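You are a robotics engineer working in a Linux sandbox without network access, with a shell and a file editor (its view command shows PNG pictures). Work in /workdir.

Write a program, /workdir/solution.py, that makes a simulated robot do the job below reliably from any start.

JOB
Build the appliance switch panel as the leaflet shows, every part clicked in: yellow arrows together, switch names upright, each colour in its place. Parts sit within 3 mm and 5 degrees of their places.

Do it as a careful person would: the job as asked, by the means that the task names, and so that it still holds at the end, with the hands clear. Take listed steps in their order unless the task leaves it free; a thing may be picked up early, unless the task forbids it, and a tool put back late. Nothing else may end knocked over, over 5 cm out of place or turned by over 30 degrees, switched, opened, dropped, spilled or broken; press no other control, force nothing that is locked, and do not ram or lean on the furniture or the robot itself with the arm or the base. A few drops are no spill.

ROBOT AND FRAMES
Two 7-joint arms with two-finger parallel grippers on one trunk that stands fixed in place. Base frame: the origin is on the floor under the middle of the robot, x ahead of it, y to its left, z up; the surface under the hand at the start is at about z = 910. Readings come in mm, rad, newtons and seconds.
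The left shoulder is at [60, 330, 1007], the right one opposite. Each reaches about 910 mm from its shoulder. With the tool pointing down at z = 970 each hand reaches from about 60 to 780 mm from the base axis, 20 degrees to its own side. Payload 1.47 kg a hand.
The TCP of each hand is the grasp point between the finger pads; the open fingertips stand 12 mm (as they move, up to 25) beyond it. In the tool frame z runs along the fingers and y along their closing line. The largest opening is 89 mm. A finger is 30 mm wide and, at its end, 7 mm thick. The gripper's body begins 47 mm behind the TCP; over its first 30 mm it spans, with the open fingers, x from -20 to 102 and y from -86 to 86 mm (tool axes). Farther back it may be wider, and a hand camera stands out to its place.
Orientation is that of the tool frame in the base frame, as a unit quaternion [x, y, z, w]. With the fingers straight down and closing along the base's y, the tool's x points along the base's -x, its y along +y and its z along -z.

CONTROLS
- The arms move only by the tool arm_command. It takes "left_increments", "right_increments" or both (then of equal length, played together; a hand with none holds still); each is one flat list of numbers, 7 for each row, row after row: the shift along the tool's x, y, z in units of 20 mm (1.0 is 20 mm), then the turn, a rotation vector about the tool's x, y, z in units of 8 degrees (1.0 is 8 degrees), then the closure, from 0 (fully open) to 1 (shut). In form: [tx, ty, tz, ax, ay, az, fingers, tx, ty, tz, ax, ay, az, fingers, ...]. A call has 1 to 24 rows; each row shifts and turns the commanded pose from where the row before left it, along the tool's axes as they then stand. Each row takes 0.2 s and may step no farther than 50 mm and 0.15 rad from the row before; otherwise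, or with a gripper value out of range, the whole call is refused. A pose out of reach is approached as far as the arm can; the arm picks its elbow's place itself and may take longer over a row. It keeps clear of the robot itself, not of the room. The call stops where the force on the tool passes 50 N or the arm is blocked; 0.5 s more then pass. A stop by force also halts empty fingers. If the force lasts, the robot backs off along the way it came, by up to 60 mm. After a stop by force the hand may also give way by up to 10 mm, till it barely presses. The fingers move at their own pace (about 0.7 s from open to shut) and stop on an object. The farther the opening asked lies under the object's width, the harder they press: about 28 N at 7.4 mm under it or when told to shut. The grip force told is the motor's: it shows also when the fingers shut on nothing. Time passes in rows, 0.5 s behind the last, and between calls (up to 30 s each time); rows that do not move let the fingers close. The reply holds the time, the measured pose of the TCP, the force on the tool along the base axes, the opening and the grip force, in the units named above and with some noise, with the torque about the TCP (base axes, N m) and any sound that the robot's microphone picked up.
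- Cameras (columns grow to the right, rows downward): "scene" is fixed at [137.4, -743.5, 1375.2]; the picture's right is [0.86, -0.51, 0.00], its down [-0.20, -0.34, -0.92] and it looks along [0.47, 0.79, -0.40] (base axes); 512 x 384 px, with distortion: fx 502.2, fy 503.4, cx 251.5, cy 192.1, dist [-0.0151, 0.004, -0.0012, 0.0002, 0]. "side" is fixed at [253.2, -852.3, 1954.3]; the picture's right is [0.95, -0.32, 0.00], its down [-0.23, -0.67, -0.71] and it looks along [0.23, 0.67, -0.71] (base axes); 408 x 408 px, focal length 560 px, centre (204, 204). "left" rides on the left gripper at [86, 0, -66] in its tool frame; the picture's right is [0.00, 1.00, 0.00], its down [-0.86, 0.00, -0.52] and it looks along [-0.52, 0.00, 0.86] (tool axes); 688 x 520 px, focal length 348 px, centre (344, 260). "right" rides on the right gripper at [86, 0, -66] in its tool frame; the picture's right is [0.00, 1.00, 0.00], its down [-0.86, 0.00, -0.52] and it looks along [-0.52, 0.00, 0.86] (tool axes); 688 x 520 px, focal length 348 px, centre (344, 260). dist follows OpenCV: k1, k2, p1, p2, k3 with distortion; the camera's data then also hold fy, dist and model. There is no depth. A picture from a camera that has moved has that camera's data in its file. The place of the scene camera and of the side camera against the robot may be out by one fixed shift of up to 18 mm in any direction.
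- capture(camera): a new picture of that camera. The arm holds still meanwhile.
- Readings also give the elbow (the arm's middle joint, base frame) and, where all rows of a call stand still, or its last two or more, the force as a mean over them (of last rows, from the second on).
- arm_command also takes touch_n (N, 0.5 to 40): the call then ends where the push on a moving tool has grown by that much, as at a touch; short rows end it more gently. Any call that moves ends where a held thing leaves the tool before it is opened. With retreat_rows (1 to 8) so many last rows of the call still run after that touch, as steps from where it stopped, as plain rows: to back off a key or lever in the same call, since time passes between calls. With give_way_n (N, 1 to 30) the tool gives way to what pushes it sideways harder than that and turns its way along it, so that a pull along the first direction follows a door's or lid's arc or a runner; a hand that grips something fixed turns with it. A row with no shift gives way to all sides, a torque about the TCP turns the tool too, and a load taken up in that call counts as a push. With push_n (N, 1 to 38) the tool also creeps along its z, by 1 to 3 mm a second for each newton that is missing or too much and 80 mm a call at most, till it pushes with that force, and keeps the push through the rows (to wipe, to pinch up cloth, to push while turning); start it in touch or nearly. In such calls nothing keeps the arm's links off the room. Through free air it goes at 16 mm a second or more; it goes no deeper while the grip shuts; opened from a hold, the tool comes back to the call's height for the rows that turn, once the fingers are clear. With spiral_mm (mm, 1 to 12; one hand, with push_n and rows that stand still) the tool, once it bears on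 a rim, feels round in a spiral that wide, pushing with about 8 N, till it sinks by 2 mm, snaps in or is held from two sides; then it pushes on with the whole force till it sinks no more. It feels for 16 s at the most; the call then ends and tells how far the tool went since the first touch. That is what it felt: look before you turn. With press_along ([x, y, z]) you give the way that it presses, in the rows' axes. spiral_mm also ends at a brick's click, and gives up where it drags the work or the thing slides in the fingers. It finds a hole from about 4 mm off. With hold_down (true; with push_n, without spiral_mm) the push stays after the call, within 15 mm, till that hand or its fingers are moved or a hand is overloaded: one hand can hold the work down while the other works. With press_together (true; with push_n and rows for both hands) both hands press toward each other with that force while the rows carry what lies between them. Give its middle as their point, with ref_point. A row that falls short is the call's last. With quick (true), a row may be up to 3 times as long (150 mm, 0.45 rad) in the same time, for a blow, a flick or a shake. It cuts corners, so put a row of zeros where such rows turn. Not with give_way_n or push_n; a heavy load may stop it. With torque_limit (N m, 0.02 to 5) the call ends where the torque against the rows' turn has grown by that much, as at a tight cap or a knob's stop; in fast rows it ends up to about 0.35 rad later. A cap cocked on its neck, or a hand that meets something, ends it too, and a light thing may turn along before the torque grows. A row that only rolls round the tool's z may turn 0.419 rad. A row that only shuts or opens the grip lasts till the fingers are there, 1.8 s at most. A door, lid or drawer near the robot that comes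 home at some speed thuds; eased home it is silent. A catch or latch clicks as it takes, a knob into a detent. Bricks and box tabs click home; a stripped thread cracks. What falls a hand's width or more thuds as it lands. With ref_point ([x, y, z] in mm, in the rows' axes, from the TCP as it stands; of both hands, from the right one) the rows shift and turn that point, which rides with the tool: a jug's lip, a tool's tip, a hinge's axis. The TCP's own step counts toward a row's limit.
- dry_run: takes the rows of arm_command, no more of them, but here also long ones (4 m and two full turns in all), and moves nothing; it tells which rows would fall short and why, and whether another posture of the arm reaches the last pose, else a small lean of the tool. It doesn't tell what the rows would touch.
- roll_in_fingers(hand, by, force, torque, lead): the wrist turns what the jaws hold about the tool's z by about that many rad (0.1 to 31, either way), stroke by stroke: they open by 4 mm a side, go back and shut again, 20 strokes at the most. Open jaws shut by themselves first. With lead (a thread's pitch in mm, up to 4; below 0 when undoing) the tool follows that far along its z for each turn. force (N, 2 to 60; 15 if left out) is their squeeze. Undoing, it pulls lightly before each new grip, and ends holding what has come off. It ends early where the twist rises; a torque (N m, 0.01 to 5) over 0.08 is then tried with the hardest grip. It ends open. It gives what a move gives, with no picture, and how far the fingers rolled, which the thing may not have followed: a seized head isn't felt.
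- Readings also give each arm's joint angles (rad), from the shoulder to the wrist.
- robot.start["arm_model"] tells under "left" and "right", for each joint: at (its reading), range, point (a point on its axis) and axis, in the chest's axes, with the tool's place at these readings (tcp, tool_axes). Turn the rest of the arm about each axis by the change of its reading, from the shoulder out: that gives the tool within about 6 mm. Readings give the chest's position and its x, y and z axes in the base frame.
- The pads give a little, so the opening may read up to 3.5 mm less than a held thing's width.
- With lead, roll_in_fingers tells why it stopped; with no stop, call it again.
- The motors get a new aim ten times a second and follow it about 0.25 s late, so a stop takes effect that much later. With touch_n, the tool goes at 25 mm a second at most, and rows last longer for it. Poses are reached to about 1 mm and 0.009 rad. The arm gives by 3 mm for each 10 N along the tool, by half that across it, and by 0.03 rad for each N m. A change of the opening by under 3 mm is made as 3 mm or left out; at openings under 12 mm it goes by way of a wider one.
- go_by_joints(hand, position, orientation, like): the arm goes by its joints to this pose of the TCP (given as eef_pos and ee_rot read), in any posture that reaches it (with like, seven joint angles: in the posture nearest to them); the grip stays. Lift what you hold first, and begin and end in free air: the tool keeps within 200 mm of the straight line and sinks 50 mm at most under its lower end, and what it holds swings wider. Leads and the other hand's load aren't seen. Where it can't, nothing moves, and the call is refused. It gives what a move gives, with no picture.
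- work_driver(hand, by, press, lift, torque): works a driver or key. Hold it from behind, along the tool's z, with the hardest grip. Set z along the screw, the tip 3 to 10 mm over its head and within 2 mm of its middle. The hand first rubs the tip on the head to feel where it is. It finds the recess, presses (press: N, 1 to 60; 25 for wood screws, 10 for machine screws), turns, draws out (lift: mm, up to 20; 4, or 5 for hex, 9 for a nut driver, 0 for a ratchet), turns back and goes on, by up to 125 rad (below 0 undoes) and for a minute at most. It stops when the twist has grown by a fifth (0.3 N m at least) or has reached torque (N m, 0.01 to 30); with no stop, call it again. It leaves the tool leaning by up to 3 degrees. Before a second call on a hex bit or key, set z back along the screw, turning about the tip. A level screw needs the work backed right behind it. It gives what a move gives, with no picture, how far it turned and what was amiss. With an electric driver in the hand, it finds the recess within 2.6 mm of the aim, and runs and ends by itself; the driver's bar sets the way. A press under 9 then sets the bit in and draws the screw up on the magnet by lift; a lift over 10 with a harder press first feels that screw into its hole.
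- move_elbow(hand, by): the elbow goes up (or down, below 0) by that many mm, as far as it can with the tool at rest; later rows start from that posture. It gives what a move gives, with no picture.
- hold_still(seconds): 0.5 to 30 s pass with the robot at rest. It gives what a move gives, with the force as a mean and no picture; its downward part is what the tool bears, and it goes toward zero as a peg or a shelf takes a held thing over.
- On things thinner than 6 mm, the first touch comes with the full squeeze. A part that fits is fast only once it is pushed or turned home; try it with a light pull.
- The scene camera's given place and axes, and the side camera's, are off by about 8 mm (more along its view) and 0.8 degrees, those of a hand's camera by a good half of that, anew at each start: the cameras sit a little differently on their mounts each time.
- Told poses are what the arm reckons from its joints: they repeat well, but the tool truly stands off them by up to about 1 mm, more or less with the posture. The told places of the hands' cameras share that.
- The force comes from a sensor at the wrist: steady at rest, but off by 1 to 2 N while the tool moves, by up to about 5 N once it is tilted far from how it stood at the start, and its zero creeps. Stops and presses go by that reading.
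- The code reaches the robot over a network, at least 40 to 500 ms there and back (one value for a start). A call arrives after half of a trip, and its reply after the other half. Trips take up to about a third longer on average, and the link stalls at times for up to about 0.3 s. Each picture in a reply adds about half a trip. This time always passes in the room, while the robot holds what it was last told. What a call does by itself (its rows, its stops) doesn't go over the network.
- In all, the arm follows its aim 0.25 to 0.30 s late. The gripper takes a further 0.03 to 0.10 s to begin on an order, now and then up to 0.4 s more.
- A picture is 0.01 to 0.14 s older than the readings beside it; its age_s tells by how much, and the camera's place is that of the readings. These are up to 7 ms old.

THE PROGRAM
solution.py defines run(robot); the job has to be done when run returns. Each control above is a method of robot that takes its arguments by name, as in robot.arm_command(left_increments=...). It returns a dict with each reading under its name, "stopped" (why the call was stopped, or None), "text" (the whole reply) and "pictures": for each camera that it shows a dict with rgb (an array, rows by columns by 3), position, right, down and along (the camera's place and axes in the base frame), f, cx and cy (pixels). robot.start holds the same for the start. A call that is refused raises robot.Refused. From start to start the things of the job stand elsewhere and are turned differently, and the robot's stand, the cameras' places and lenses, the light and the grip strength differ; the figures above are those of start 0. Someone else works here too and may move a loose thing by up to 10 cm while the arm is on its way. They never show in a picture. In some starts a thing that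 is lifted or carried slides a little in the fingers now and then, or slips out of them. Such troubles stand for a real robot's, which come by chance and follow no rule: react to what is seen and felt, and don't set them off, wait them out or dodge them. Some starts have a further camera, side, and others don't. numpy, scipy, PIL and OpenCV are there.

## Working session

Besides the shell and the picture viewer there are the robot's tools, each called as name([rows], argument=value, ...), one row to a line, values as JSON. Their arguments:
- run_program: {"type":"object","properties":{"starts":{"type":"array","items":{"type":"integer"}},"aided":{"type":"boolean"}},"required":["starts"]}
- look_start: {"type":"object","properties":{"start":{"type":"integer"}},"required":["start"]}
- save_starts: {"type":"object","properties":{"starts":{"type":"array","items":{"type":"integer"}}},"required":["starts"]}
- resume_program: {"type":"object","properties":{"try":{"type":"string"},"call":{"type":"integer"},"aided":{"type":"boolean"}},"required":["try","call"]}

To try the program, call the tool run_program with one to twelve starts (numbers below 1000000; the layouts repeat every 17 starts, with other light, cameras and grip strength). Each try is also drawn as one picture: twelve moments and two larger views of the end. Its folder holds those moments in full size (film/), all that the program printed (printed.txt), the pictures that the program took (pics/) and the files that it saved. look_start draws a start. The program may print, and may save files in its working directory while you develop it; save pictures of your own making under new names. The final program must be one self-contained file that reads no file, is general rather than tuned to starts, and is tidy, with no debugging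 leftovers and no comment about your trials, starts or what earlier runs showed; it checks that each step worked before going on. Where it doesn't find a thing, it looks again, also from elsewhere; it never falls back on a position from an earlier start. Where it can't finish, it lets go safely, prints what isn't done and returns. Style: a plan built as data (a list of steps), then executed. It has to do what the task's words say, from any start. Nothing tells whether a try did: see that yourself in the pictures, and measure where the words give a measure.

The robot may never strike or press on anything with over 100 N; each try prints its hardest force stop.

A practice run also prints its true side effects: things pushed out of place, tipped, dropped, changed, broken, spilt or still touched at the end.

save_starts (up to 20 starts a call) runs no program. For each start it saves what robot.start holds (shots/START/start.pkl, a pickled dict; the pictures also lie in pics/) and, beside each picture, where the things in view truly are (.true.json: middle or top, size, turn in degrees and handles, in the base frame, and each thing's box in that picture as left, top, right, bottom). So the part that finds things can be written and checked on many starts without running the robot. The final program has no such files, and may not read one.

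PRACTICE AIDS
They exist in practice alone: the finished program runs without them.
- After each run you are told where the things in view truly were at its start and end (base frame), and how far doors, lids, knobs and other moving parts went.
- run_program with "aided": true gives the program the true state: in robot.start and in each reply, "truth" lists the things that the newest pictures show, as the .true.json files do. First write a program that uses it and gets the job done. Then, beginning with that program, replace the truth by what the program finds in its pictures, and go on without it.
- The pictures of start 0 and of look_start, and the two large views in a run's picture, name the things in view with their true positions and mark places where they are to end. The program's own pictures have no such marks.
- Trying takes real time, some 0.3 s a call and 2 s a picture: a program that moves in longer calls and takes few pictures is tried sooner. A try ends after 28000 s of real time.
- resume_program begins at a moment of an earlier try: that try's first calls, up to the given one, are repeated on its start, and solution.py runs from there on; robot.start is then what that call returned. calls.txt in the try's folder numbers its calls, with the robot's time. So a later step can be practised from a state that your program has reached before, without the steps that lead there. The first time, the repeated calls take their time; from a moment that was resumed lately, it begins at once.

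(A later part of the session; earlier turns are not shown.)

```bash
cd /workdir && cat src/p3.py
```

```text
# ------------------------------------------------------------------------------------- reaching

JOINT_RANGES = np.array([(-3.054, 3.054), (-2.024, 2.059), (-3.054, 3.054), (-0.052, 3.159),
                         (-3.054, 3.054), (0.15, 2.75), (-3.054, 3.054)]).T
UPPER_ARM, FOREARM, HAND = np.array([(52.5, 0, 293), (-77.5, 0, 342.5), (-76, 0, 246.8)])
WIDE_OPEN = 89.0
SWIVELS = np.radians([10, -15, 35, 60])
DOWNWARD = turn(Y, 180)
LENS = pose([(0, -0.857, -0.5153), (1, 0, 0), (0, -0.5153, 0.857)], (85.6, 0, -65.5))   # in the tool's frame


def angle_about(axis, start, end):
    return np.arctan2(dot(np.cross(start, end), axis), dot(start, end))


class Arm:
    """The geometry of one arm."""

    def __init__(self, name, side):
        self.name, self.side = name, side
        self.shoulder = np.array([60.0, 330 * side, 1007])
        self.signs = np.array([-side, 1, -side, 1, -side, 1, -side])
        self.rest = shift(280, 480 * side, 1230) @ turn(Z, 150 * side) @ DOWNWARD

    def links(self, angles):
        """The poses of the forearm and of the wrist, both at the wrist's centre, and of the tool."""
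        a = [pose(rotation(angle[..., None] * axis))
             for angle, axis in zip(np.moveaxis(angles * self.signs, -1, 0), (Z, Y, Z, Y, Z, Y, Z))]
        forearm = shift(*self.shoulder) @ a[0] @ a[1] @ a[2] @ shift(*UPPER_ARM) @ a[3] @ shift(*FOREARM)
        wrist = forearm @ a[4] @ a[5]
        return forearm, wrist, wrist @ shift(*HAND) @ a[6] @ turn(Z, 180)

    def postures(self, tools):
        """Joint angles for each pose of the tool, and how strained they are: infinite if out of reach."""
        place, along, closing = (tools[:, None, :3, column] for column in (3, 2, 1))
        upper, lower = length(UPPER_ARM), length(FOREARM)
        upper_bend, lower_bend = np.arctan2(UPPER_ARM[0], UPPER_ARM[2]), np.arctan2(-FOREARM[0], FOREARM[2])
        swivel = -self.side * SWIVELS[:, None]
        aim = wrist = place - HAND[2] * along
        for _ in range(10):
            wrist = 0.3 * wrist + 0.7 * aim
            span, out = length(wrist - self.shoulder)[..., None], unit(wrist - self.shoulder)
            level = unit(np.cross(Z, out))
            raised = np.cos(swivel) * np.cross(out, level) - np.sin(swivel) * level
            cosine = np.clip((upper ** 2 + span ** 2 - lower ** 2) / (2 * upper * span), -1, 1)
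            elbow = cosine * out + np.sqrt(1 - cosine ** 2) * raised
            axis4, onward = np.cross(raised, out), unit(wrist - self.shoulder - upper * elbow)
            axis5 = np.cos(lower_bend) * onward + np.sin(lower_bend) * np.cross(axis4, onward)
            axis6 = unit(np.cross(axis5, along))
            aim = place - HAND[2] * along - HAND[0] * np.cross(axis6, along)
        axis3 = np.cos(upper_bend) * elbow - np.sin(upper_bend) * np.cross(axis4, elbow)
        axis2 = unit(np.cross(Z, axis3))
        axis2 *= np.where(dot(axis2, level + axis4) < 0, -1, 1)[..., None]
        axes = (Y, Z, axis2, axis3, axis4, axis5, axis6, along, -closing)
        angles = self.signs * np.stack([angle_about(axes[i + 1], axes[i], axes[i + 2]) for i in range(7)], -1)
        room = np.minimum(angles - JOINT_RANGES[0], JOINT_RANGES[1] - angles).min(-1)
        span = span[..., 0]
        strain = (0.3 * np.abs(SWIVELS - SWIVELS[0]) + 2 * np.maximum(0.45 - room, 0)
                  + np.maximum(span - 605, 0) ** 2 / 500 + np.maximum(330 - span, 0) / 100
                  + np.maximum(225 - wrist[..., 0], 0) / 50)
        strain[(room < 0.1) | (span > 641) | (span < 240) | (wrist[..., 0] < 190) | (length(aim - wrist) > 1)] = np.inf
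        best = np.arange(len(tools)), strain.argmin(1)
        return angles[best], strain[best]


ARMS = Arm("left", 1), Arm("right", -1)
FOREARM_BLOCKS = np.array([block(58, 70, (-300, 50))])
WRIST_BLOCKS = np.array([block((-122, 52), 66, (-52, 90))])
TABLE_TOP = Thing(Shape([block(2000, 2000, (-200, 0))]), shift(z=TABLE))


def gripper_blocks(opening, closed=None):
    """The fingers with the way that they close, their linkage, the body and the camera, with a margin."""
    linkage = np.interp(opening, (0, 38, 89), (55, 70, 86))
    body = np.array([block(20, linkage, (-80, -30)), block(27, 52, (-75, -47)), block(37, 60, (-165, -75)),
                     block((20, 113), 15, (-110, -64)), block((-58, -36), 17, (-115, -78))])
    fingers = finger_blocks(opening) + [(-0.5, -1.2, 0), (0.5, 1.2, 0)]
    if closed:
        tips = finger_blocks(closed)[:2]
        fingers[:2] = np.stack([np.minimum(fingers[:2, 0], tips[:, 0]), np.maximum(fingers[:2, 1], tips[:, 1])], 1)
    return np.concatenate([fingers, body + [[-3], [3]]])


def gaps(poses, blocks, things, most=30):
    """How far the blocks, at each of the poses, keep from each block of the things."""
    solid_poses = np.concatenate([thing.pose @ pose(place=thing.shape.blocks.mean(1)) for thing in things])
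    solid_halves = np.concatenate([thing.shape.blocks[:, 1] - thing.shape.blocks.mean(1) for thing in things])
    halves, back = blocks[:, 1] - blocks.mean(1), inverse(solid_poses)
    centres = carry(back, carry(poses, blocks.mean(1)).reshape(-1, 3)).reshape(len(back), len(poses), len(blocks), 3)
    rough = length(np.maximum(np.abs(centres) - solid_halves[:, None, None], 0)) - length(halves)
    solid, at, piece = np.nonzero(rough < most)
    edges = np.swapaxes(back[solid, :3, :3] @ poses[at, :3, :3], 1, 2)
    crossed = unit(np.cross(edges[:, None], np.eye(3)[:, None])).reshape(-1, 9, 3)
    axes = np.concatenate([np.broadcast_to(np.eye(3), edges.shape), edges, crossed], 1)
    apart = (np.abs(axes @ centres[solid, at, piece, :, None]) - np.abs(axes) @ solid_halves[solid, :, None]
             - np.abs(axes @ np.swapaxes(edges, 1, 2)) @ halves[piece, :, None]).max((1, 2))
    result = np.full((len(poses), len(back)), float(most))
    np.minimum.at(result, (at, solid), apart)
    return result


def crowding(tools, gripper, things, least=1.0):
    """A cost for how near the gripper's blocks come to the things: infinite where they would touch."""
    room = gaps(tools, gripper, things, least + 11) - least
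    return np.where(room.min(1) < 0, np.inf, 0.7 * (np.exp(-np.maximum(room, 0) / 2.5) * (room < 11)).sum(1))


def arm_gap(arm, angles, things):
    forearm, wrist, _ = arm.links(angles)
    return np.minimum(gaps(forearm, FOREARM_BLOCKS, things).min(1), gaps(wrist, WRIST_BLOCKS, things).min(1))


def effort(arm, tools, lift, things):
    """A cost for the arm's reaching each pose of the tool, and the pose so much above it."""
    angles, low = arm.postures(tools)
    low[arm_gap(arm, angles, things) < 8] = np.inf
    return np.maximum(low, arm.postures(shift(z=lift) @ tools)[1])


DETOURS = (50, 0), (110, 0), (190, 0), (60, 40), (110, 70), (180, 150), (60, -40), (130, -80)   # up, back


def with_twins(postures):
    """The postures, and those that give the same shape of the arm with the shoulder turned half round."""
    twins = postures * (1, -1, 1, 1, 1, 1, 1) - np.pi * np.sign(postures) * (1, 0, 1, 0, 0, 0, 0)
    handy = (np.abs(twins[:, :3]) < JOINT_RANGES[1, :3] - 0.45).all(1) & (postures[:, 0] * postures[:, 2] < 0)
    return np.r_[postures, twins[handy]]


def joint_route(arm, start, goal, opening, things, load, care):
    """Postures from one to another, between which the joints can go evenly without touching anything.

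    The tool stays over the table, and keeps the farther from things the greater the care, from 0 to 1.
    The load is a thing whose pose is given in the tool's frame, or None. It keeps the farther from the
    table's edge the higher it is, since what falls rolls on.
    """
    def inland(places):
        return places[:, 0] - 1.5 * care * (load is not None) * (places[:, 2] - TABLE)

    def room(angles):
        tools = arm.links(angles)[2]
        least = np.minimum(gaps(tools, gripper_blocks(opening), things).min(1), arm_gap(arm, angles, things))
        return least if load is None else np.minimum(least, gaps(tools @ load.pose, load.shape.blocks, things).min(1))

    ends = arm.links(np.array([start, goal]))[2]
    end_room = room(np.array([start, goal]))
    end_room, nearest = np.minimum(0.7 * care * end_room, end_room), min(200, inland(ends[:, :3, 3]).min() - 25)

    def free(first, last):
        angles = np.linspace(first, last, 6 + int(np.abs(first - last).max() / 0.04))[1:-1]
        places = arm.links(angles)[2][:, :3, 3]
        wanted = np.minimum((end_room + 0.15 * care * length(places[:, None] - ends[:, :3, 3])).min(1), 24 * care)
        return inland(places).min() > nearest and np.abs(places[:, 1]).max() < 780 and (room(angles) >= wanted).all()

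    vias = [shift(*(up * Z + back * unit(arm.shoulder - end[:3, 3]) * (1, 1, 0))) @ end
            for end in ends for up, back in DETOURS]
    angles, strain = arm.postures(np.array(vias))
    raised = [(swing, 0, 0.4 - swing, 1.3, 0, 1.8, (start[6] + goal[6]) / 2) for swing in (-1.4, 0, 1.4)]
    goals = with_twins(goal[None])
    nodes = np.r_[[start], goals, with_twins(angles[np.isfinite(strain)]), raised]
    travel = length((nodes[:, None] - nodes) * (1, 1, 1, 1, 0.5, 0.5, 0.2)) + 0.2
    to_go = travel[:, 1:1 + len(goals)].min(1)
    queue, reached = [(0, 0, [0])], set()
    while queue:
        _, gone, route = heappop(queue)
        if route[-1] not in reached and (len(route) == 1 or free(*nodes[route[-2:]])):
            if 0 < route[-1] <= len(goals):
                return list(nodes[route])
            reached.add(route[-1])
            for node, way in enumerate(travel[route[-1]]):
                heappush(queue, (gone + way + to_go[node], gone + way, route + [node]))
    return None


def viewpoints(point, distance, things):
    """Poses of the tool from which the camera has a clear look at a point, and their sight lines."""
    slants = np.concatenate([np.eye(4)[None], chain(turn(Z, np.arange(0, 360, 30)), turn(Y, [25, 45]))])
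    lenses = chain(shift(*point), slants, DOWNWARD, turn(Z, np.arange(0, 360, 30)), turn(X, -6), shift(z=-distance))
    tools = lenses @ inverse(LENS)
    good = (tools[:, 2, 2] < -0.55) & np.isfinite(crowding(tools, gripper_blocks(WIDE_OPEN), things, 18))
    around = point + grid((-14, 14), (-14, 14), (6,))
    for thing in things:
        back = inverse(thing.pose)
        good &= blocked(carry(back, around), carry(back, lenses[:, None, :3, 3]), thing.shape.blocks).sum(1) < 2
    return tools[good], unit(lenses[good, :3, 3] - point)


# ------------------------------------------------------------------------------------- gripping

@dataclass
class Grips:
    """Ways to grip a thing across one width, as poses of the tool in the thing's frame."""
    poses: np.ndarray
    costs: np.ndarray
    width: float
    opening: float   # of the fingers as they come
    square: bool = True   # whether the jaws meet the thing's faces squarely, and so do not turn it

    @property
    def gripper(self):
        return gripper_blocks(self.opening, self.width)


def pad_on(face, tips):
    """For poses of the fingertips, the share of a face's points that the pads cover."""
    points = carry(inverse(tips), face)
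    return ((np.abs(points[..., 0]) < 14.5) & (points[..., 2] < -0.3) & (points[..., 2] > -30)).mean(1)


def side_grips(blocks, spare, across=np.eye(4), aside=0, least=50):
    """Grips on blocks from all round, closing along the y of across, the pads covering at least so many mm2.

    Those cost least that would still hold well after the thing slid toward the fingertips.
    """
    points = carry(inverse(across), corners(blocks)).reshape(-1, 3)
    (low, high), sizes = (points.min(0), points.max(0)), np.ptp(points, axis=0)
    face = grid(np.linspace(low[0], high[0], 12), (0,), np.linspace(low[2], high[2], 12))
    tips = chain(shift(*(low + high) / 2), turn(Y, np.arange(0, 360, 7.5)), turn(Z, [0, 180]),
                 pose(place=grid(np.arange(-12, 13, 6), (0,), np.arange(-2, 15, 2))))
    covered, after_slide = (pad_on(face, tips @ shift(z=-slide)) * sizes[0] * sizes[2] for slide in (0, 6))
    firm = covered > least
    poses = across @ shift(y=aside) @ tips[firm] @ shift(z=-fingertip(sizes[1]))
    return Grips(poses, 25 / covered[firm] + 45 / (after_slide[firm] + 30), sizes[1], sizes[1] + spare)


def rough_grips(part):
    """Grips with level jaws at any angle to a part's faces, for where there is no room for a square one."""
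    for yaw in range(0, 180, 15):
        grips = side_grips(part.shape.blocks, 9, inverse(part.pose) @ shift(*part.middle) @ turn(Z, yaw), least=110)
        yield replace(grips, costs=grips.costs + grips.width / 20, square=False)


def top_grips(width, depths, spare, limit=-np.inf):
    """Grips from the front with which a part can go home, the fingers reaching so deep at most.

    Behind the part's front the fingers stay beyond a limit in x, so as not to land on its neighbour.
    """
    poses, costs = [], []
    for (rank, depth), lean, flip in product(enumerate(depths), np.arange(-24, 25, 6), (0, 180)):
        slope = np.tan(np.radians(abs(lean)))
        corner = min(15, depth / max(3 * slope, 1e-6)) * np.sign(lean)
        tips = shift(corner, 0, -depth) @ turn(Y, 180 + lean) @ shift(x=15 * np.sign(lean))
        pad = carry(tips, grid(np.arange(-15, 16), (0,), np.arange(-15, 1)))
        aside = max(limit - pad[pad[:, 2] < 0.5, 0].min(), 0)
        poses.append(shift(x=aside) @ tips @ turn(Z, flip) @ shift(z=-fingertip(width)))
        costs.append(abs(lean) / 14 + 1.5 * rank)
    return Grips(np.array(poses), np.array(costs), width, width + spare)


def small_part_grips(shape):
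    """The square grips on a small part, the best sort first: on its head's ends, then across all of it."""
    head = shape.blocks[:1]
    return [side_grips(head, 14), side_grips(head, 11, aside=3), side_grips(head, 11, aside=-3),
            side_grips(shape.blocks, 16, turn(X, 90)), side_grips(shape.blocks, 14, turn(Z, 90))]


HOME_GRIPS = {FRAME: top_grips(32.6, (15, 10, 3.8), 14), PLATE: top_grips(26.2, (8.5,), 16),
              MODULE: top_grips(38, (9,), 12, -10.5), CARRIER: top_grips(26, (7.5,), 12)}
SIDE_GRIPS = {MODULE: small_part_grips(MODULE), CARRIER: small_part_grips(CARRIER)}
PICK_LIFT = 45


@dataclass
class Move:
    """One carrying of a part by one arm with one grip."""
    arm: Arm
    grips: Grips
    grip: np.ndarray
    target: np.ndarray
    cost: float


def moves(start, targets, grips, things, lift=PICK_LIFT, target_costs=0, rest=None):
    """The moves that take a part from its pose to one of the targets, the easiest first.

    Where the targets are places to set it down, rest is its pose there if the ground is the plane z = 0.
    """
    picks, homing = start @ grips.poses, rest is None
    costs = grips.costs + np.maximum(0.75 + picks[:, 2, 2], 0)
    if not homing:
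        places = shift(z=TABLE) @ rest @ grips.poses
        costs = costs + np.maximum(0.75 + places[:, 2, 2], 0) + np.where(places[:, 2, 2] > -0.3, np.inf, 0)
        costs[costs < np.inf] += crowding(places[costs < np.inf], grips.gripper, [TABLE_TOP], 2)
    costs[picks[:, 2, 2] > -0.4] = np.inf
    costs[costs < np.inf] += crowding(picks[costs < np.inf], grips.gripper, things)
    order = np.argsort(costs)[:np.isfinite(costs).sum()]
    kept = order[np.unique(np.round(grips.poses[order, :3, :3], 2) + 0, axis=0, return_index=True)[1]]
    found = []
    for arm in ARMS if len(kept) else ():
        to_pick = costs[kept] + effort(arm, picks[kept], PICK_LIFT, things)
        for i in np.argsort(to_pick)[:min(np.isfinite(to_pick).sum(), 18 if homing else 8)]:
            tools = targets @ grips.poses[kept[i]]
            totals = to_pick[i] + target_costs + effort(arm, tools, lift, things)
            if not homing:
                totals += crowding(tools, grips.gripper, things, 2)
            found += [Move(arm, grips, grips.poses[kept[i]], target, total)
                      for target, total in zip(targets, totals) if total < np.inf]
    return sorted(found, key=lambda move: move.cost)
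```

```bash
cd /workdir && sed -n 1,400p src/p4.py
```

```text
# ------------------------------------------------------------------------------------ the robot

class Setback(Exception):
    """Something is not as expected, so that the table has to be looked over again."""


class Slip(Setback):
    """The part has left the fingers."""


class Refusal(Setback):
    """The robot has refused a call."""


class Rig:
    """The robot, of which one arm works while the other rests."""

    def __init__(self, robot):
        self.robot, self.readings, self.arm = robot, robot.start, ARMS[1]
        self.cameras = {arm: Camera() for arm in ARMS}
        self.asked = {arm: WIDE_OPEN for arm in ARMS}
        self.load = None   # what the fingers hold, with its pose in the tool's frame
        self.clicked = False

    def read(self, name):
        return np.array(self.readings[f"{self.arm.name}_{name}"], float)

    @property
    def tool(self):
        return pose(Rotation.from_quat(self.read("ee_rot")).as_matrix(), self.read("eef_pos"))

    @property
    def held(self):
        """The load as a thing in the room."""
        return Thing(self.load.shape, self.tool @ self.load.pose)

    def call(self, control, **arguments):
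        """Runs one control of the robot, listens for a click and notices when the load is lost."""
        try:
            reply = getattr(self.robot, control)(**arguments)
        except self.robot.Refused as refusal:
            raise Refusal(f"{control} was refused: {refusal}") from None
        self.clicked |= any(line.startswith("heard") and "snap" in line for line in reply["text"].splitlines())
        self.readings = {**self.readings, **reply}
        if self.load and self.read("opening") < 5:
            self.load = None
            raise Slip("the part slipped out of the fingers")
        return reply

    def rows(self, steps, **guards):
        """Runs steps given in the tool's axes, in mm and rad; tells whether they all ran."""
        closure = np.full((len(steps), 1), 1 - self.asked[self.arm] / WIDE_OPEN)
        rows = np.c_[steps / np.repeat([20, np.radians(8)], 3), closure].ravel().tolist()
        return not self.call("arm_command", **{self.arm.name + "_increments": rows}, **guards)["stopped"]

    def line(self, target, step=20, **guards):
        """Goes straight to a pose in rows of about so many mm; tells whether nothing stopped it."""
        gap = difference(target, self.tool)
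        count = int(np.clip(max(length(gap[:3]) / step, length(gap[3:]) / 0.1) + 1, 1, 24))
        way = nudged(self.tool, gap * np.linspace(0, 1, count + 1)[:, None])
        return self.rows(np.array([difference(at, np.eye(4)) for at in inverse(way[:-1]) @ way[1:]]), **guards)

    def settle(self, target, within, tries=3):
        """Goes to a pose nearby; small corrections are halved, since the arm overshoots them."""
        for _ in range(tries):
            gap = difference(target, self.tool)
            miss = max(length(gap[:3]), 60 * length(gap[3:]))
            if miss > within:
                self.line(target if miss > 2.5 else nudged(self.tool, 0.55 * gap), 10)

    def feel(self, target, force, within):
        """Goes toward a pose until something is touched; tells whether it got close to the pose."""
        for _ in range(2):
            if self.line(target, 2.5, touch_n=force) or length(target[:3, 3] - self.tool[:3, 3]) < within:
                return True
        return False

    def rise(self, height):
        self.line(shift(z=height) @ self.tool, 15)

    def push(self, force, way, count, sideways=0.0, **guards):
        """Presses along a direction for so many rows, each of which may also step sideways."""
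        axes = self.tool[:3, :3]
        steps = np.c_[np.broadcast_to(sideways, (count, 3)) @ axes, np.zeros((count, 3))]
        return self.rows(steps, push_n=force, press_along=(way @ axes).tolist(), **guards)

    def push_home(self, way):
        """Presses ever harder until it clicks, giving way to the force that this builds up sideways."""
        for force in (8, 13, 18, 22, 26, 30, 34, 38, 38):
            felt = self.read("force")
            if not self.push(force, way, 5, (felt - dot(felt, way) * way) / 25) or self.clicked:
                return
        self.line(pose(place=2.5 * way) @ self.tool, 0.5)

    def ease(self, way):
        """Takes the force off after a push."""
        for _ in range(3):
            self.push(1, way, 5)
            if abs(dot(self.read("force"), way)) < 5:
                break

    def fingers(self, opening):
        if opening != self.asked[self.arm]:
            self.asked[self.arm] = opening
            self.load = None if opening else self.load
            self.rows(np.zeros((2, 6)))

    def travel(self, target, things):
        """Goes by the joints to a pose in free air, on a way that keeps clear of the things."""
        goal, strain = self.arm.postures(target[None])
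        start, opening = self.read("joint angles"), float(self.read("opening"))
        for care in (1, 0.3) if np.isfinite(strain[0]) else ():
            route = joint_route(self.arm, start, goal[0], opening, things, self.load, care)
            if route:
                if not all(self.swing(*leg) for leg in zip(route, route[1:])):
                    raise Setback("the arm was stopped on its way")
                return
        raise Setback("there is no free way for the arm")

    def swing(self, start, end, longest=1.0):
        """Goes evenly from one posture to another, in pieces that the robot accepts; tells whether it arrived."""
        way = np.linspace(start, end, 2 + int(np.abs((end - start) * (1, 1, 1, 1, 1, 1, 0.65)).max() / longest))
        for first, last in zip(way, way[1:]):
            at = self.arm.links(last)[2]
            try:
                arrived = not self.call("go_by_joints", hand=self.arm.name, position=at[:3, 3].tolist(),
                                        orientation=Rotation.from_matrix(at[:3, :3]).as_quat().tolist(),
                                        like=last.tolist())["stopped"]
            except Refusal:
                arrived = self.swing(first, last, longest / 3) if longest > 0.2 else self.line(at)
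            if not arrived:
                return False
        return True

    def turning(self, tools):
        """How far the tool has to turn to get to each pose, from 0 to 4 for a half turn."""
        return 3 - np.einsum("nij,ij->n", tools[:, :3, :3], self.tool[:3, :3])

    def easiest(self, tools, costs=0):
        """Which of some poses the arm reaches best. Trying for one out of reach would overstretch the elbow."""
        costs = costs + self.arm.postures(tools)[1]
        if np.isinf(costs.min()):
            raise Setback("the place is out of the arm's reach")
        return costs.argmin()

    def use(self, arm, things):
        """Makes an arm the working one, once the other has gone to its rest."""
        if arm is not self.arm:
            self.travel(self.arm.rest, things)
            self.arm = arm

    def look(self):
        picture = self.call("capture", camera=self.arm.name)["pictures"][self.arm.name]
        return View(picture, self.cameras[self.arm], self.tool, float(self.read("opening")))


# ------------------------------------------------------------------------------------ the table

# Where the left camera surveys from: its place, and the hand's turn and tilt. The right one mirrors it.
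SURVEY = [(420, 200, 1210, 180, 31), (440, 530, 1190, 180, 31), (620, 600, 1190, 180, 31),
          (560, 450, 1190, 180, 31), (730, 420, 1190, 180, 31), (730, 230, 1190, 180, 31),
          (730, 40, 1190, 180, 31), (560, 40, 1190, 180, 31), (560, 230, 1190, 180, 31),
          (540, 290, 1170, 270, 8), (540, 100, 1170, 90, 8), (520, 150, 1220, 10, -22)]
NEAR_SURVEY = [(490, 100, 1180, 180, 3), (490, 350, 1180, 180, 3)]   # in addition, once parts may have rolled
UNEXPLORED = Thing(Shape([block((330, 900), 700, (0, 120)), block((800, 1100), 700, (0, 280))]), shift(z=TABLE))
USUAL_HEIGHTS = {FRAME: TABLE + 28, PLATE: TABLE + 33}
BOARD_PLACES = {FRAME: (-210, -40), PLATE: (215, -40)}
PIN = np.array([block(1, 1, (5, 6))])


def heading(at):
    return np.degrees(np.arctan2(at[1, 0], at[0, 0]))


def level(at, height):
    return shift(*at[:2, 3], height) @ turn(Z, heading(at))


def level_spots(board):
    """Places on the parts board and on the table around it that are away from its edge and its rails."""
    spots = grid(np.arange(-490, 491, 35), np.arange(-260, 221, 30), (0,))
    beyond = (np.abs(spots[:, :2]) - BOARD.blocks[0, 1, :2]).max(1)
    spots = carry(board.pose, spots + np.outer(beyond > 0, Z) * BOARD.blocks[0, 0, 2])
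    return spots[(np.abs(beyond) > 30) & (gaps(pose(place=spots), PIN, [board], 50)[:, 1:].min(1) > 35)]


class Scene:
    """What is known about the things on the table."""

    def __init__(self, rig, undone):
        self.rig = rig
        self.undone = undone   # the steps whose parts are still loose
        self.panel = None   # the box with all that is clicked into it
        self.fixtures, self.loose = [], []
        self.spots = []   # level places where nothing unknown lies

    def things(self, but=None):
        if self.panel is None:
            return [TABLE_TOP, UNEXPLORED]
        return [TABLE_TOP, *self.fixtures, *self.cover(but)]

    def cover(self, but=None):
        """The things that may hide another one."""
        return [thing for thing in (self.panel, *self.loose) if thing is not but]

    def seat(self, step):
        return self.panel.pose @ shift(*step.seat)

    def on_panel(self, part):
        return length(part.middle[:2] - self.panel.pose[:2, 3]) < 100 and part.middle[2] > TABLE + 70

    def survey(self, again):
        """Looks the table over and finds the panel and the loose parts."""
        rig, views, stations = self.rig, [], NEAR_SURVEY * again + SURVEY
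        aside = shift(*RANDOM.uniform(-25, 5, 2) * again)
        for arm in sorted(ARMS, key=lambda arm: arm is not rig.arm):
            rig.use(arm, self.things())
            rig.fingers(WIDE_OPEN)
            for x, y, z, yaw, tilt in stations:
                lens = aside @ shift(x, y * arm.side, z) @ turn(Z, yaw * arm.side) @ turn(Y, tilt) @ DOWNWARD
                rig.travel(lens @ shift(*-LENS[:3, 3]), self.things())
                views.append(rig.look())
            learn_wood(rig.cameras[arm], views[-len(SURVEY):])
        wanted = [step.shape for step in self.undone]
        self.interpret(views, wanted)
        missing = wanted.count(wanted[0]) - sum(part.shape is wanted[0] for part in self.loose)
        if again and missing and wanted[0] in SIDE_GRIPS:
            self.search(self.undone[0])

    def interpret(self, views, wanted):
        """Finds the panel, the fixtures, the parts of the wanted shapes and the bare places in the pictures."""
        panel, sheets = self.find_panel_and_sheets(views, [shape for shape in (FRAME, PLATE) if shape in wanted])
        if not self.fixtures:
            self.fixtures = [self.find_board(views, sheets, panel), self.find_leaflet(views, panel)]
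        known, middle = [panel, self.fixtures[1], *sheets], self.fixtures[0].pose[1, 3]
        area = (190, 860), (middle - 570, middle + 620)
        for shape in (MODULE, CARRIER):
            last_seen = [part.middle for part in self.loose if part.shape is shape]
            known += find_parts(shape, wanted.count(shape), views, known, area, last_seen)
        self.panel, self.loose = panel, known[2:]
        for part in self.loose[len(sheets):]:
            self.read_name(part, views)
        spots = level_spots(self.fixtures[0])
        around = spots[:, None] + grid((-20, 0, 20), (-20, 0, 20), (0,))
        unknown = foreignness(views, known, around.reshape(-1, 3)).reshape(len(spots), -1).mean(1)
        self.spots = spots[unknown < np.where(spots[:, 2] > TABLE + 5, 0.1, -0.2)]

    def find_panel_and_sheets(self, views, shapes):
        """Finds the large things; the first time, that also shows how the cameras sit on their mounts."""
        overhead = [view for view in views if view.told[2, 2] < -0.98 and view.told[0, 3] < 650]
        if self.panel is None:
            panel = find_large(BOX, overhead, shift(z=TABLE + 94), np.arange(0, 90, 6))
            face_arrow(panel, views, [0, 90, 180, 270])
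        else:
            area = [(place - 120, place + 120) for place in self.panel.pose[:2, 3]]
            stance = pose(self.panel.pose[:3, :3], (0, 0, self.panel.pose[2, 3]))
            panel = find_large(self.panel.shape, overhead, stance, np.arange(-30, 31, 5), area, 6)
            panel.sure = self.panel.sure
        sheets = [find_large(shape, overhead, shift(z=USUAL_HEIGHTS[shape]), np.arange(0, 180, 6)) for shape in shapes]
        for sheet in sheets:
            sheet.pose = level(sheet.pose, USUAL_HEIGHTS[sheet.shape])
        beliefs = [stiffness(5, 3)] + [stiffness((5, 5, 0.5), (0.2, 0.2, 3))] * len(sheets)
        align([panel, *sheets], views, beliefs, (14, 12, 10, 8, 6, 4, 3, 3),
              cameras=list(self.rig.cameras.values()) if self.panel is None else [])
        View.map.cache_clear()
        if agreement(panel, views) < 0.6:
            raise Setback("the box is not seen clearly")
        for sheet in sheets:
            for height in (TABLE + 24, TABLE + 12, TABLE + 40, panel.pose[2, 3] + 12):
                if agreement(sheet, views, [panel]) < 0.7:
                    trial = find_large(sheet.shape, overhead, shift(z=height), np.arange(0, 180, 6), leans=6)
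                    align([trial], views, [stiffness(8, 8)], (8, 6, 4, 3, 3), [panel])
                    sheet.pose = max(sheet, trial, key=lambda one: agreement(one, views, [panel])).pose
            sheet.name = "grid frame" if sheet.shape is FRAME else "face plate"
        return panel, [sheet for sheet in sheets if agreement(sheet, views, [panel]) > 0.55]

    @staticmethod
    def find_board(views, sheets, panel):
        """The parts board, starting from the frame and the plate that lie on its rails."""
        if not sheets:
            raise Setback("the parts board is not seen")
        trials = []
        for sheet in sheets:
            at = level(sheet.pose, TABLE + 9) @ turn(Z, 180 * (sheet.pose[0, 1] < 0))
            trials.append(Thing(BOARD, at @ shift(*np.negative(BOARD_PLACES[sheet.shape]))))
            align(trials[-1:], views, [stiffness((1, 1, 0.1), (0.01, 0.01, 0.3))], (4, 3), [panel, *sheets])
        return max(trials, key=lambda trial: agreement(trial, views, [panel, *sheets], 2))

    @staticmethod
    def find_leaflet(views, panel):
        facing = [view for view in views if view.told[0, 3] > 650 or view.told[0, 2] > 0.3]
        leaflet = find_large(LEAFLET, facing, shift(z=TABLE) @ turn(X, 63.3), np.arange(-110, -69, 2),
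                             ((700, 950), (-300, 300)), 6)
        align([leaflet], facing, [stiffness((10, 10, 0.5), (0.5, 0.5, 3))], (12, 8, 5, 3), [panel])
        return leaflet

    def search(self, step):
        """Looks for a small part that has fallen onto the panel or the plate, or has been left in its opening."""
        plates = [(part, (0, -24)) for part in self.loose if part.shape is PLATE]
        for under, heights in [(self.panel, (0, 11)), *plates]:
            middle, views = under.pose[:3, 3], under.views
            while len(views) < 3:
                self.look_at(under, middle, 220)
            seats = [self.seat(step) @ shift(x, 0, 1) for x in range(0, 26 - step.seat[0], 5) if under is self.panel]
            trials = [Thing(step.shape, at) for at in seats]
            for trial in trials:
                align([trial], views, [stiffness(2, 2)], (4, 3, 2), [under])
            trials.append(find_small(step.shape, views, near(middle, 78, middle[2] + np.array(heights)), [under])[0])
            scores = [credit(trial, views, [under]) for trial in trials]
            if max(scores) > 0.75:
                self.loose.append(trials[np.argmax(scores)])
                return

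    def read_name(self, part, views):
        """Reads from the pictures which part it is and which way round; tells whether they show it well."""
        if part.shape is FRAME:
            return face_arrow(part, views, [0, 180], [self.panel])
        if part.shape is CARRIER:
            clear = read_colour(part, views, self.cover(part))
            name_carriers([one for one in self.loose if one.redness],
                          [step.name for step in self.undone if step.shape is CARRIER])
            return clear
        return part.shape is PLATE or read_face(part, views, self.cover(part))

    def look_at(self, thing, point, distance):
        """Takes a close picture of a thing: of its front if that is still unread, and from a new side."""
        rig = self.rig
        for farther in (1, 1.3, 1.6):
            tools, sights = viewpoints(point, distance * farther, self.things(thing))
            costs = crowding(tools, gripper_blocks(WIDE_OPEN), [thing], 18) + RANDOM.uniform(0, 0.1, len(tools))
            facing = np.minimum(sights @ thing.pose[:3, 2], 0.8)
            costs += 0.6 * (1 - sights[:, 2]) + 1.5 * (not thing.sure) * (1 - facing)
            for view in thing.views:
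                costs += 6 * np.maximum(sights @ unit(view.pose[:3, 3] - point) - 0.65, 0)
            costs = np.array([costs + effort(arm, tools, 30, self.things())
                              + (0.08 * rig.turning(tools) if arm is rig.arm else 0.45) for arm in ARMS])
            if np.isfinite(costs).any():
                arm, best = np.unravel_index(costs.argmin(), costs.shape)
                rig.use(ARMS[arm], self.things())
                rig.travel(tools[best], self.things())
                rig.fingers(WIDE_OPEN)
                thing.views.append(rig.look())
                return
        raise Setback("there is no place to look from")

    def inspect(self, part):
        """Measures where a part lies, and reads its name, in close pictures from two sides."""
        small, cover = part.shape in SIDE_GRIPS, self.cover(part)
        while len(part.views) < 2:
            self.look_at(part, part.middle + 20 * Z * self.on_panel(part), 165 if small else 230)
        align([part], part.views, [stiffness(2, 4) if small else stiffness(2, 1)], (6, 4, 3, 2), cover)
        if small:
            lowest = carry(part.pose, part.shape.corners)[:, 2].min()
            places = near(part.middle, 12) if lowest < TABLE + 20 else near(part.middle, 12, (lowest,))
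            found = find_small(part.shape, part.views, places, cover)[0]
            if credit(found, part.views, cover) > credit(part, part.views, cover) + 0.04:
                part.sure &= dot(found.pose[:3, 2], part.pose[:3, 2]) > 0.9
                part.pose = found.pose @ turn(Z, 180 * (dot(found.pose[:3, 1], part.pose[:3, 1]) < 0))
        if agreement(part, part.views, cover) < 0.6:
            raise Setback(f"the {part.name or 'part'} is not where it was")
        part.sure |= self.read_name(part, part.views)
        while not part.sure and part.pose[2, 2] > 0.8 and len(part.views) < 4:
            self.look_at(part, part.middle, 165 if small else 230)
            part.sure = self.read_name(part, part.views)

    def inspect_box(self):
        """Measures the empty box and reads its arrow in close pictures."""
        box, cover = self.panel, self.cover(self.panel)
        while len(box.views) < 2 or not box.sure:
            if len(box.views) > 4:
                raise Setback("the box's arrow is not seen")
            self.look_at(box, box.pose[:3, 3], 210)
            align([box], box.views, [stiffness(2, 1)], (6, 4, 3, 2), cover)
            box.sure = box.sure or face_arrow(box, box.views, [0, 90, 180, 270], cover)
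        if agreement(box, box.views, cover) < 0.6:
            raise Setback("the box is not where it was")

    def track_panel(self, view, held):
        """Follows the panel, which gives a little as parts are pressed into it."""
        steps = np.arange(-12, 13, 3)
        guesses = chain(self.panel.pose, pose(place=grid(steps, steps, (0,))), turn(Z, np.arange(-6, 7, 2)))
        if refit(self.panel, guesses, view, stiffness((1, 1, 0.3), (0.15, 0.15, 0.5)), [held]) < 0.6:
            raise Setback("the panel is not where it was")

    def free_places(self, part):
        """Places on both sides of the panel, each in many turns, where a part can be set down; and their costs."""
        room = gaps(pose(place=self.spots), PIN, [self.fixtures[1], *self.cover(part)], 150).min(1)
        away = self.spots - self.panel.pose[:3, 3]
        chosen = []
        for side in (1, -1):
            costs = (np.maximum(100 - room, 0) / 70 + length(away) / 600
                     + np.maximum(480 - self.spots[:, 0], 0) / 100 + np.maximum(self.spots[:, 0] - 600, 0) / 200)
            costs[(room < 45) | (side * away[:, 1] < 0)] = np.inf
            for _ in range(3):
                if np.isfinite(costs).any():
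                    chosen.append((self.spots[costs.argmin()], costs.min()))
                    costs[length(self.spots - chosen[-1][0]) < 100] = np.inf
        if not chosen:
```

```bash
cd /workdir && sed -n 401,780p src/p4.py
```

```text
            raise Setback("there is no free place on the table")
        spots, costs = map(np.array, zip(*chosen))
        places = chain(pose(place=spots), turn(Z, np.arange(0, 360, 20)))
        return places, np.repeat(costs, len(places) // len(spots)) + RANDOM.uniform(0, 0.05, len(places))

    def table_moves(self, part, at, attitudes, sorts):
        """The moves that bring a part from a pose to a free place, with the first sort of grip that can."""
        places, costs = self.free_places(part)
        for grips in sorts:
            found = [move for rest in resting(part.shape, attitudes)
                     for move in moves(at, places @ rest, grips, self.things(part), target_costs=costs, rest=rest)]
            if found:
                return sorted(found, key=lambda move: move.cost)
        return []

    def rough_move(self, part):
        """A move that brings a part out of a tight place to a free one, lying as it does."""
        attitude = pose(part.pose[None, :3, :3])
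        found = [move for grips in rough_grips(part) for move in self.table_moves(part, part.pose, attitude, [grips])]
        return min(found, key=lambda move: move.cost, default=None)


# -------------------------------------------------------------------------------------- the job

@dataclass(eq=False)
class Step:
    """One part that is to be clicked in."""
    name: str
    shape: Shape
    seat: tuple   # where the part's front ends up, from the middle of the box's rim
    aim: float = 0   # how far along x beside its seat the part enters, clear of the wall or its neighbour
    snug: bool = False   # whether it is then slid back until it touches them
    straddle: float = 0   # how far apart the fingertips stand on it, clear of its rocker or its slot

    @property
    def yaws(self):
        """The ways round that the part may go in."""
        return [0] if self.shape is FRAME or "switch" in self.name else [0, 180]


PLAN = [
    Step("grid frame", FRAME, (0, 0, 0)),
    Step("red switch", MODULE, (-25, 33, 11), aim=1, snug=True, straddle=32),
    Step("blue switch", MODULE, (0, 33, 11), aim=1, snug=True, straddle=32),
    Step("black switch", MODULE, (25, 33, 11), aim=0.4, straddle=32),
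    Step("fuse module", MODULE, (-25, -33, 11), aim=1, snug=True, straddle=23),
    Step("fuse module", MODULE, (0, -33, 11), aim=1, snug=True, straddle=23),
    Step("fuse module", MODULE, (25, -33, 11), aim=0.4, straddle=23),
    Step("face plate", PLATE, (0, 0, 10)),
    Step("brown fuse carrier", CARRIER, (-25, -33, 22)),
    Step("black fuse carrier", CARRIER, (0, -33, 22)),
    Step("red fuse carrier", CARRIER, (25, -33, 22)),
]


@dataclass
class Fit:
    """Heights above its seat that a part passes on its way in."""
    clear: float   # it is clear of its neighbours
    entry: float   # it is held by its opening
    catch: float   # it lies on its catch


FITS = {FRAME: Fit(5, 3.3, 2), MODULE: Fit(37, 20, 2), PLATE: Fit(15, 9, 2), CARRIER: Fit(14, 8, 5.8)}
HOVER = 20
STANDS = np.array([0, -65])   # the y of the plate's bar, and of its border beside the fuses
STANDING, LYING = np.eye(4)[None], turn(Y, [90, -90])
RUB = np.diff([(i / 8 * np.cos(0.75 * i), i / 8 * np.sin(0.75 * i), 0) for i in range(25)], axis=0)   # a small spiral
MOST_SETBACKS, MOST_ROUNDS = 10, 24


def best_pair(found, onward, count):
    """Of so many moves to different targets, the one that is easiest together with the move onward."""
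    totals = {}
    for move in found:
        target = tuple(move.target.ravel().round(1))
        if len(totals) < count and target not in totals:
            totals[target] = [(move.cost + then.cost, move) for then in onward(move.target)[:1]]
    return min(sum(totals.values(), []), key=lambda pair: pair[0], default=(0, None))[1]


class Builder:
    """Carries out the plan."""

    def __init__(self, robot):
        self.rig, self.undone = Rig(robot), list(PLAN)
        self.scene = Scene(self.rig, self.undone)
        self.origin = None   # the part in the hand, where it was picked up, and with which grips

    def work(self):
        """Takes the steps of the plan in their order, and looks again after each setback."""
        for setbacks in range(MOST_SETBACKS + 1):
            try:
                self.let_go()
                self.scene.survey(again=setbacks > 0)
                while self.undone:
                    self.install(self.undone[0])
            except Setback as setback:
                print(f"Setback: {setback}.")
            if not self.undone:
                break
        try:
            self.let_go()
            self.rig.travel(self.rig.arm.rest, self.scene.things())
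        except Setback as setback:
            print(f"The hand did not get to its rest: {setback}.")

    def install(self, step):
        """Brings one part to its seat, by way of the table if it has to be gripped anew."""
        rig, scene = self.rig, self.scene
        for _ in range(MOST_ROUNDS):
            if step.shape is FRAME:
                scene.inspect_box()
            part = self.likeliest(step)
            if len(part.views) < 2:
                scene.inspect(part)
                continue
            part, move, homing = self.next_move(part, step)
            rig.clicked = False
            try:
                if not self.pick(part, move):
                    rig.clicked |= length(part.pose[:3, 3] - scene.seat(step)[:3, 3]) < 3
                    self.press(part, step)
                elif homing:
                    self.insert(part, step, move)
                    self.press(part, step)
                else:
                    self.set_down(part, move.target)
            finally:
                if rig.clicked:
                    self.done(part, step)
            if rig.clicked:
                return
        raise Setback(f"the {step.name} does not go in")

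    def done(self, part, step):
        self.scene.loose.remove(part)
        self.scene.panel.shape = joined(self.scene.panel.shape, part.shape, np.array(step.seat))
        self.undone.remove(step)
        print(f"The {step.name} is clicked in.")

    def likeliest(self, step):
        """The loose part that is most likely to be the one that a step needs.

        The carriers are told apart by comparing them, so that any that is unread comes first.
        """
        candidates = [part for part in self.scene.loose
                      if part.shape is step.shape and (part.name == step.name or not part.sure)]
        if not candidates:
            raise Setback(f"the {step.name} is not to be seen")
        return max(candidates, key=lambda part: (
            part.shape is CARRIER and not (part.sure or len(part.views) > 1), self.scene.on_panel(part),
            part.name == step.name, not part.name, round(part.pose[2, 2]), -part.middle[0]))

    def next_move(self, part, step):
        """The best move for a part: home, else upright onto the table, else down on its side in a handier
        way, else just out into the open; failing that, a move that gets a neighbour out of its way.

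        Gives the part to be moved, the move and whether it goes home.
        """
        scene, sorts = self.scene, SIDE_GRIPS.get(part.shape)
        seat, grips = scene.seat(step), HOME_GRIPS[part.shape]

        def home(at):
            found = [moves(at, (seat @ way)[None], replace(grips, poses=way @ grips.poses), scene.things(part),
                           FITS[part.shape].clear + HOVER) for way in turn(Z, step.yaws)]
            return sorted(sum(found, []), key=lambda move: move.cost)

        found = home(part.pose) if part.sure and part.pose[2, 2] > 0.8 else []
        if found:
            return part, found[0], True
        if sorts:
            move = best_pair(scene.table_moves(part, part.pose, STANDING, sorts[:3]), home, 16)
            if not move:
                found = scene.table_moves(part, part.pose, LYING, sorts)
                move = best_pair(found[::len(found) // 40 + 1],
                                 lambda at: scene.table_moves(part, at, STANDING, sorts[:1]), 12)
            move = move or scene.rough_move(part)
            if move:
                return part, move, False
        others = [other for other in scene.loose if other is not part and other.shape in SIDE_GRIPS
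                  and gaps(other.pose[None], other.shape.blocks, [part], 60).min() < 60]
        for other in sorted(others, key=lambda other: length(other.middle - part.middle)):
            scene.inspect(other)
            found = scene.table_moves(other, other.pose, LYING, SIDE_GRIPS[other.shape])
            move = found[0] if found else scene.rough_move(other)
            if move:
                return other, move, False
        raise Setback(f"no grip on the {step.name} is free")

    def pick(self, part, move):
        """Grips a part and lifts it. Gives False if it turns out to be fast in the panel."""
        rig, scene, grips = self.rig, self.scene, move.grips
        rig.use(move.arm, scene.things())
        rig.fingers(grips.opening)
        rig.travel(shift(z=PICK_LIFT) @ part.pose @ move.grip, scene.things())
        view, cover = rig.look(), scene.cover(part)
        turns = (0.3, 0.3, 1) if part.shape in SIDE_GRIPS else (0.2, 0.2, 0.5)
        align([part], [view], [stiffness((1.2, 1.2, 0.3), turns)], (6, 4, 3, 2), cover)
        if agreement(part, [view], cover, 2.5) < 0.45:
            raise Setback(f"the {part.name or 'part'} is no longer there")
        tool, part.views = part.pose @ move.grip, []
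        rig.settle(shift(z=PICK_LIFT - 10) @ tool, 1, 2)
        if not rig.feel(tool, 6, 1.5):
            raise Setback("the fingers met something")
        rig.settle(tool, 0.8, 2)
        rig.fingers(0)
        if not (grips.width - 5 if grips.square else 9) < rig.read("opening") < grips.width + 5:
            rig.fingers(grips.opening)
            raise Setback("the fingers did not close on the part")
        rig.load, self.origin = Thing(part.shape, inverse(rig.tool) @ part.pose), (part, part.pose, grips)
        if scene.on_panel(part) and not rig.feel(shift(z=8) @ tool, 6, 3):
            rig.line(tool)
            rig.fingers(grips.opening)
            rig.rise(PICK_LIFT)
            return False
        rig.load.pose = inverse(move.grip)
        rig.rise(PICK_LIFT)
        return True

    def check_hold(self, view):
        """Finds in a picture how far the part has slid down or swung in the fingers."""
        load, tool = self.rig.load, self.rig.tool
        held, pads = self.rig.held, shift(z=fingertip(view.opening) - 5)
        down = unit(-tool[2, :3] * (1, 0, 1))
        swings = np.arange(-30, 31, 5) * (1 if load.shape in SIDE_GRIPS else 0.5)
        guesses = chain(tool @ pads, pose(place=np.outer(np.arange(-3, 13, 1.5), down)), turn(Y, swings),
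                        inverse(pads) @ load.pose)
        axes = tool[:3, :3] @ np.array([np.cross(Y, down), Y, down]).T
        refit(held, guesses, view, stiffness((0.25, 0.4, 0.7), (0.5, 1.5, 0.5), axes))
        load.pose = inverse(tool) @ held.pose

    def feel_hold(self, seat):
        """Stands the carrier in the hand on the plate's bar or border, to feel how far it has slid down."""
        rig, panel = self.rig, self.scene.panel
        stands, down = panel.pose @ shift(0, STANDS - seat[1, 3], 13) @ seat, -panel.pose[:3, 2]
        tools = shift(z=14) @ stands @ inverse(rig.load.pose)
        best = rig.easiest(tools, np.array([0, 0.1]))
        rig.line(tools[best], 15)
        rig.push(5, down, 16)
        slide = dot(stands[best, :3, 3] - rig.held.pose[:3, 3], down)
        rig.load.pose = inverse(rig.tool) @ pose(place=slide * down) @ rig.held.pose
        rig.rise(7)
        if not -6 < slide < 14:
            raise Setback("the carrier does not stand in the fingers as it should")

    def set_down(self, part, target):
        """Sets the part in the hand down at a pose, lets go and takes a picture of it."""
        rig, things, grips = self.rig, self.scene.things(part), self.origin[2]
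        planned = target @ inverse(rig.load.pose)
        rig.travel(shift(z=PICK_LIFT) @ planned, things)
        if grips.square:
            self.check_hold(rig.look())
        tool = target @ inverse(rig.load.pose)
        if np.isinf(crowding(tool[None], grips.gripper, things, 0) + effort(rig.arm, tool[None], 0, things))[0]:
            lowest = [carry(at, part.shape.corners)[:, 2].min() for at in (target, planned @ rig.load.pose)]
            tool = shift(z=lowest[0] - lowest[1]) @ planned
        rig.line(shift(z=12) @ tool, 15)
        rig.feel(shift(z=-8) @ tool, 2.5, 11)
        part.pose, part.sure = rig.held.pose, part.sure and grips.square
        rig.fingers(grips.opening)
        rig.rise(PICK_LIFT)
        part.views = [rig.look()]

    def insert(self, part, step, move):
        """Sets the part in the hand into its seat, pushes it home and lets go."""
        rig, panel, load = self.rig, self.scene.panel, self.rig.load
        seat, down, panel.views = inverse(panel.pose) @ move.target, -panel.pose[:3, 2], []
        rig.travel(shift(z=FITS[step.shape].clear + HOVER) @ move.target @ move.grip, self.scene.things(part))
        try:
            if self.lower(step, seat) and not rig.clicked:
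                if step.snug:
                    rig.line(pose(place=-4.5 * panel.pose[:3, 0]) @ rig.tool, 0.4, touch_n=4)
                rig.push_home(down)
            rig.ease(down)
            rig.fingers(move.grips.width + 7)
        except Slip:
            height = (inverse(move.target) @ rig.tool @ load.pose)[2, 3]
            if step.shape in SIDE_GRIPS and height > FITS[step.shape].entry:
                raise
            print(f"The {step.name} left the fingers over its seat.")
        part.pose = rig.tool @ load.pose
        rig.rise(30)

    def lower(self, step, seat):
        """Lowers the part in the hand into its opening; tells whether it is deep enough to be pushed home.

        The plate only goes down until it touches, since the fingers that hold it stand on the modules.
        """
        rig, panel, fit = self.rig, self.scene.panel, FITS[step.shape]

        def tool_at(above):
            return panel.pose @ shift(step.aim, 0, above) @ seat @ inverse(rig.load.pose)

        def height():
            return 0 if rig.clicked else (inverse(panel.pose @ seat) @ rig.held.pose)[2, 3]

        for reach in (4, 6, 8):
            self.take_aim(seat)
            along, down = panel.pose[:3, 0], -panel.pose[:3, 2]
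            rig.easiest(tool_at(fit.clear + 4)[None])
            rig.settle(tool_at(fit.clear + 4), 0.5, 4)
            rig.push(5, down, min(fit.clear // 2 + 8, 24))
            if step.shape is PLATE:
                return False
            if height() < -5:
                raise Setback(f"the {step.name} finds nothing to rest on")
            before = np.inf
            while fit.entry < height() < before - 1.5:
                before = height()
                rig.push(10, down, 2, spiral_mm=reach)
            for side in (1.5, -3) if step.shape is MODULE else ():
                if height() > fit.catch + 3:
                    rig.push(5, down, 10, side * along / 10)
            if height() < fit.entry:
                return height() < fit.catch + 3
            rig.ease(down)
            rig.line(tool_at(fit.clear + HOVER), 10)
        raise Setback(f"the {step.name} does not find its opening")

    def take_aim(self, seat):
        """Checks how the part sits in the fingers, and where the panel is, unless the frame hides it."""
        rig, view = self.rig, self.rig.look()
        if rig.load.shape is not CARRIER:
            self.check_hold(view)
        if rig.load.shape is not FRAME:
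            self.scene.track_panel(view, rig.held)
        if rig.load.shape is CARRIER:
            self.feel_hold(seat)

    def press(self, part, step):
        """Presses a part that has not clicked yet with the fingertips, and rubs it in if it is caught."""
        rig, seat, fit = self.rig, self.scene.seat(step), FITS[step.shape]
        if rig.clicked:
            return
        touches, down = top_grips(step.straddle, (0,), 0), -seat[:3, 2]
        tools = seat @ touches.poses
        tool = tools[np.argmin(touches.costs + effort(rig.arm, tools, 45, [TABLE_TOP]) + 0.1 * rig.turning(tools))]

        def height():
            return dot(tool[:3, 3] - rig.tool[:3, 3], down)

        rig.fingers(touches.opening)
        rig.travel(shift(z=45) @ tool, self.scene.things())
        if rig.feel(pose(place=-16 * down) @ tool, 5, 2):
            rig.settle(pose(place=-16 * down) @ tool, 0.7, 2)
            rig.push(6, down, 14)
            for way in (RUB, -RUB):
                if height() > fit.catch + 1.2 and not rig.clicked:
                    rig.push(5, down, len(way), way)
                    rig.push(6, down, 8, -way.sum(0) / 8)
            if height() > -3:
                part.pose = seat @ shift(z=max(height(), 0))
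            if -3 < height() < fit.catch + 2 and not rig.clicked:
                rig.push_home(down)
            rig.ease(down)
        rig.rise(35)

    def let_go(self):
        """Puts back what the hand holds, and lifts the hand clear."""
        rig = self.rig
        if rig.tool[2, 3] < TABLE + 190:
            rig.rise(40)
        if rig.load:
            self.set_down(*self.origin[:2])


def run(robot):
    builder = Builder(robot)
    builder.work()
    if builder.undone:
        print("Not done: " + ", ".join(step.name for step in builder.undone) + ".")
    else:
        print("The panel is built.")
```

```bash
cd /workdir && cat runs/031_start104/printed.txt; ls runs/031_start104; sed -n 684,730p runs/031_start104/calls.txt | cut -c1-330
```

```text
The grid frame is clicked in.
The red switch is clicked in.
The blue switch is clicked in.
The black switch is clicked in.
Setback: the fingers did not close on the part.
The fuse module is clicked in.
The fuse module is clicked in.
The fuse module is clicked in.
Setback: no grip on the face plate is free.
Setback: the box is not seen clearly.
Setback: the box is not seen clearly.
Setback: the box is not seen clearly.
Setback: the box is not seen clearly.
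Setback: the box is not seen clearly.
Setback: the box is not seen clearly.
Setback: the box is not seen clearly.
Setback: the box is not seen clearly.
Setback: the box is not seen clearly.
Not done: face plate, brown fuse carrier, black fuse carrier, red fuse carrier.
calls.txt
film
film.png
pics
printed.txt
solution.py
684 1325.7 s go_by_joints
685 1326.1 s capture
686 1328.0 s go_by_joints
687 1328.4 s capture
688 1330.8 s go_by_joints
689 1331.2 s capture
690 1333.3 s go_by_joints
691 1335.2 s go_by_joints
692 1335.6 s capture
693 1338.0 s go_by_joints
694 1338.3 s capture
695 1340.5 s go_by_joints
696 1342.5 s go_by_joints
697 1342.9 s capture
698 1345.5 s go_by_joints
699 1347.8 s go_by_joints
700 1350.3 s go_by_joints
701 1350.7 s capture
702 1353.5 s go_by_joints
703 1353.8 s capture
704 1356.7 s go_by_joints
705 1358.7 s go_by_joints
706 1360.6 s go_by_joints
707 1362.6 s go_by_joints
708 1363.0 s capture
709 1365.4 s go_by_joints
710 1365.8 s capture
711 1367.9 s go_by_joints
712 1369.9 s go_by_joints
713 1370.3 s capture
714 1372.6 s go_by_joints
715 1374.7 s go_by_joints
716 1376.8 s go_by_joints
717 1377.2 s capture
718 1379.3 s go_by_joints
719 1381.4 s go_by_joints
720 1381.8 s capture
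721 1384.0 s go_by_joints
722 1386.2 s go_by_joints
723 1388.2 s go_by_joints
724 1388.6 s capture
725 1390.7 s go_by_joints
726 1392.5 s go_by_joints
727 1392.9 s capture
728 1395.1 s go_by_joints
729 1395.5 s capture
730 1398.6 s go_by_joints
```

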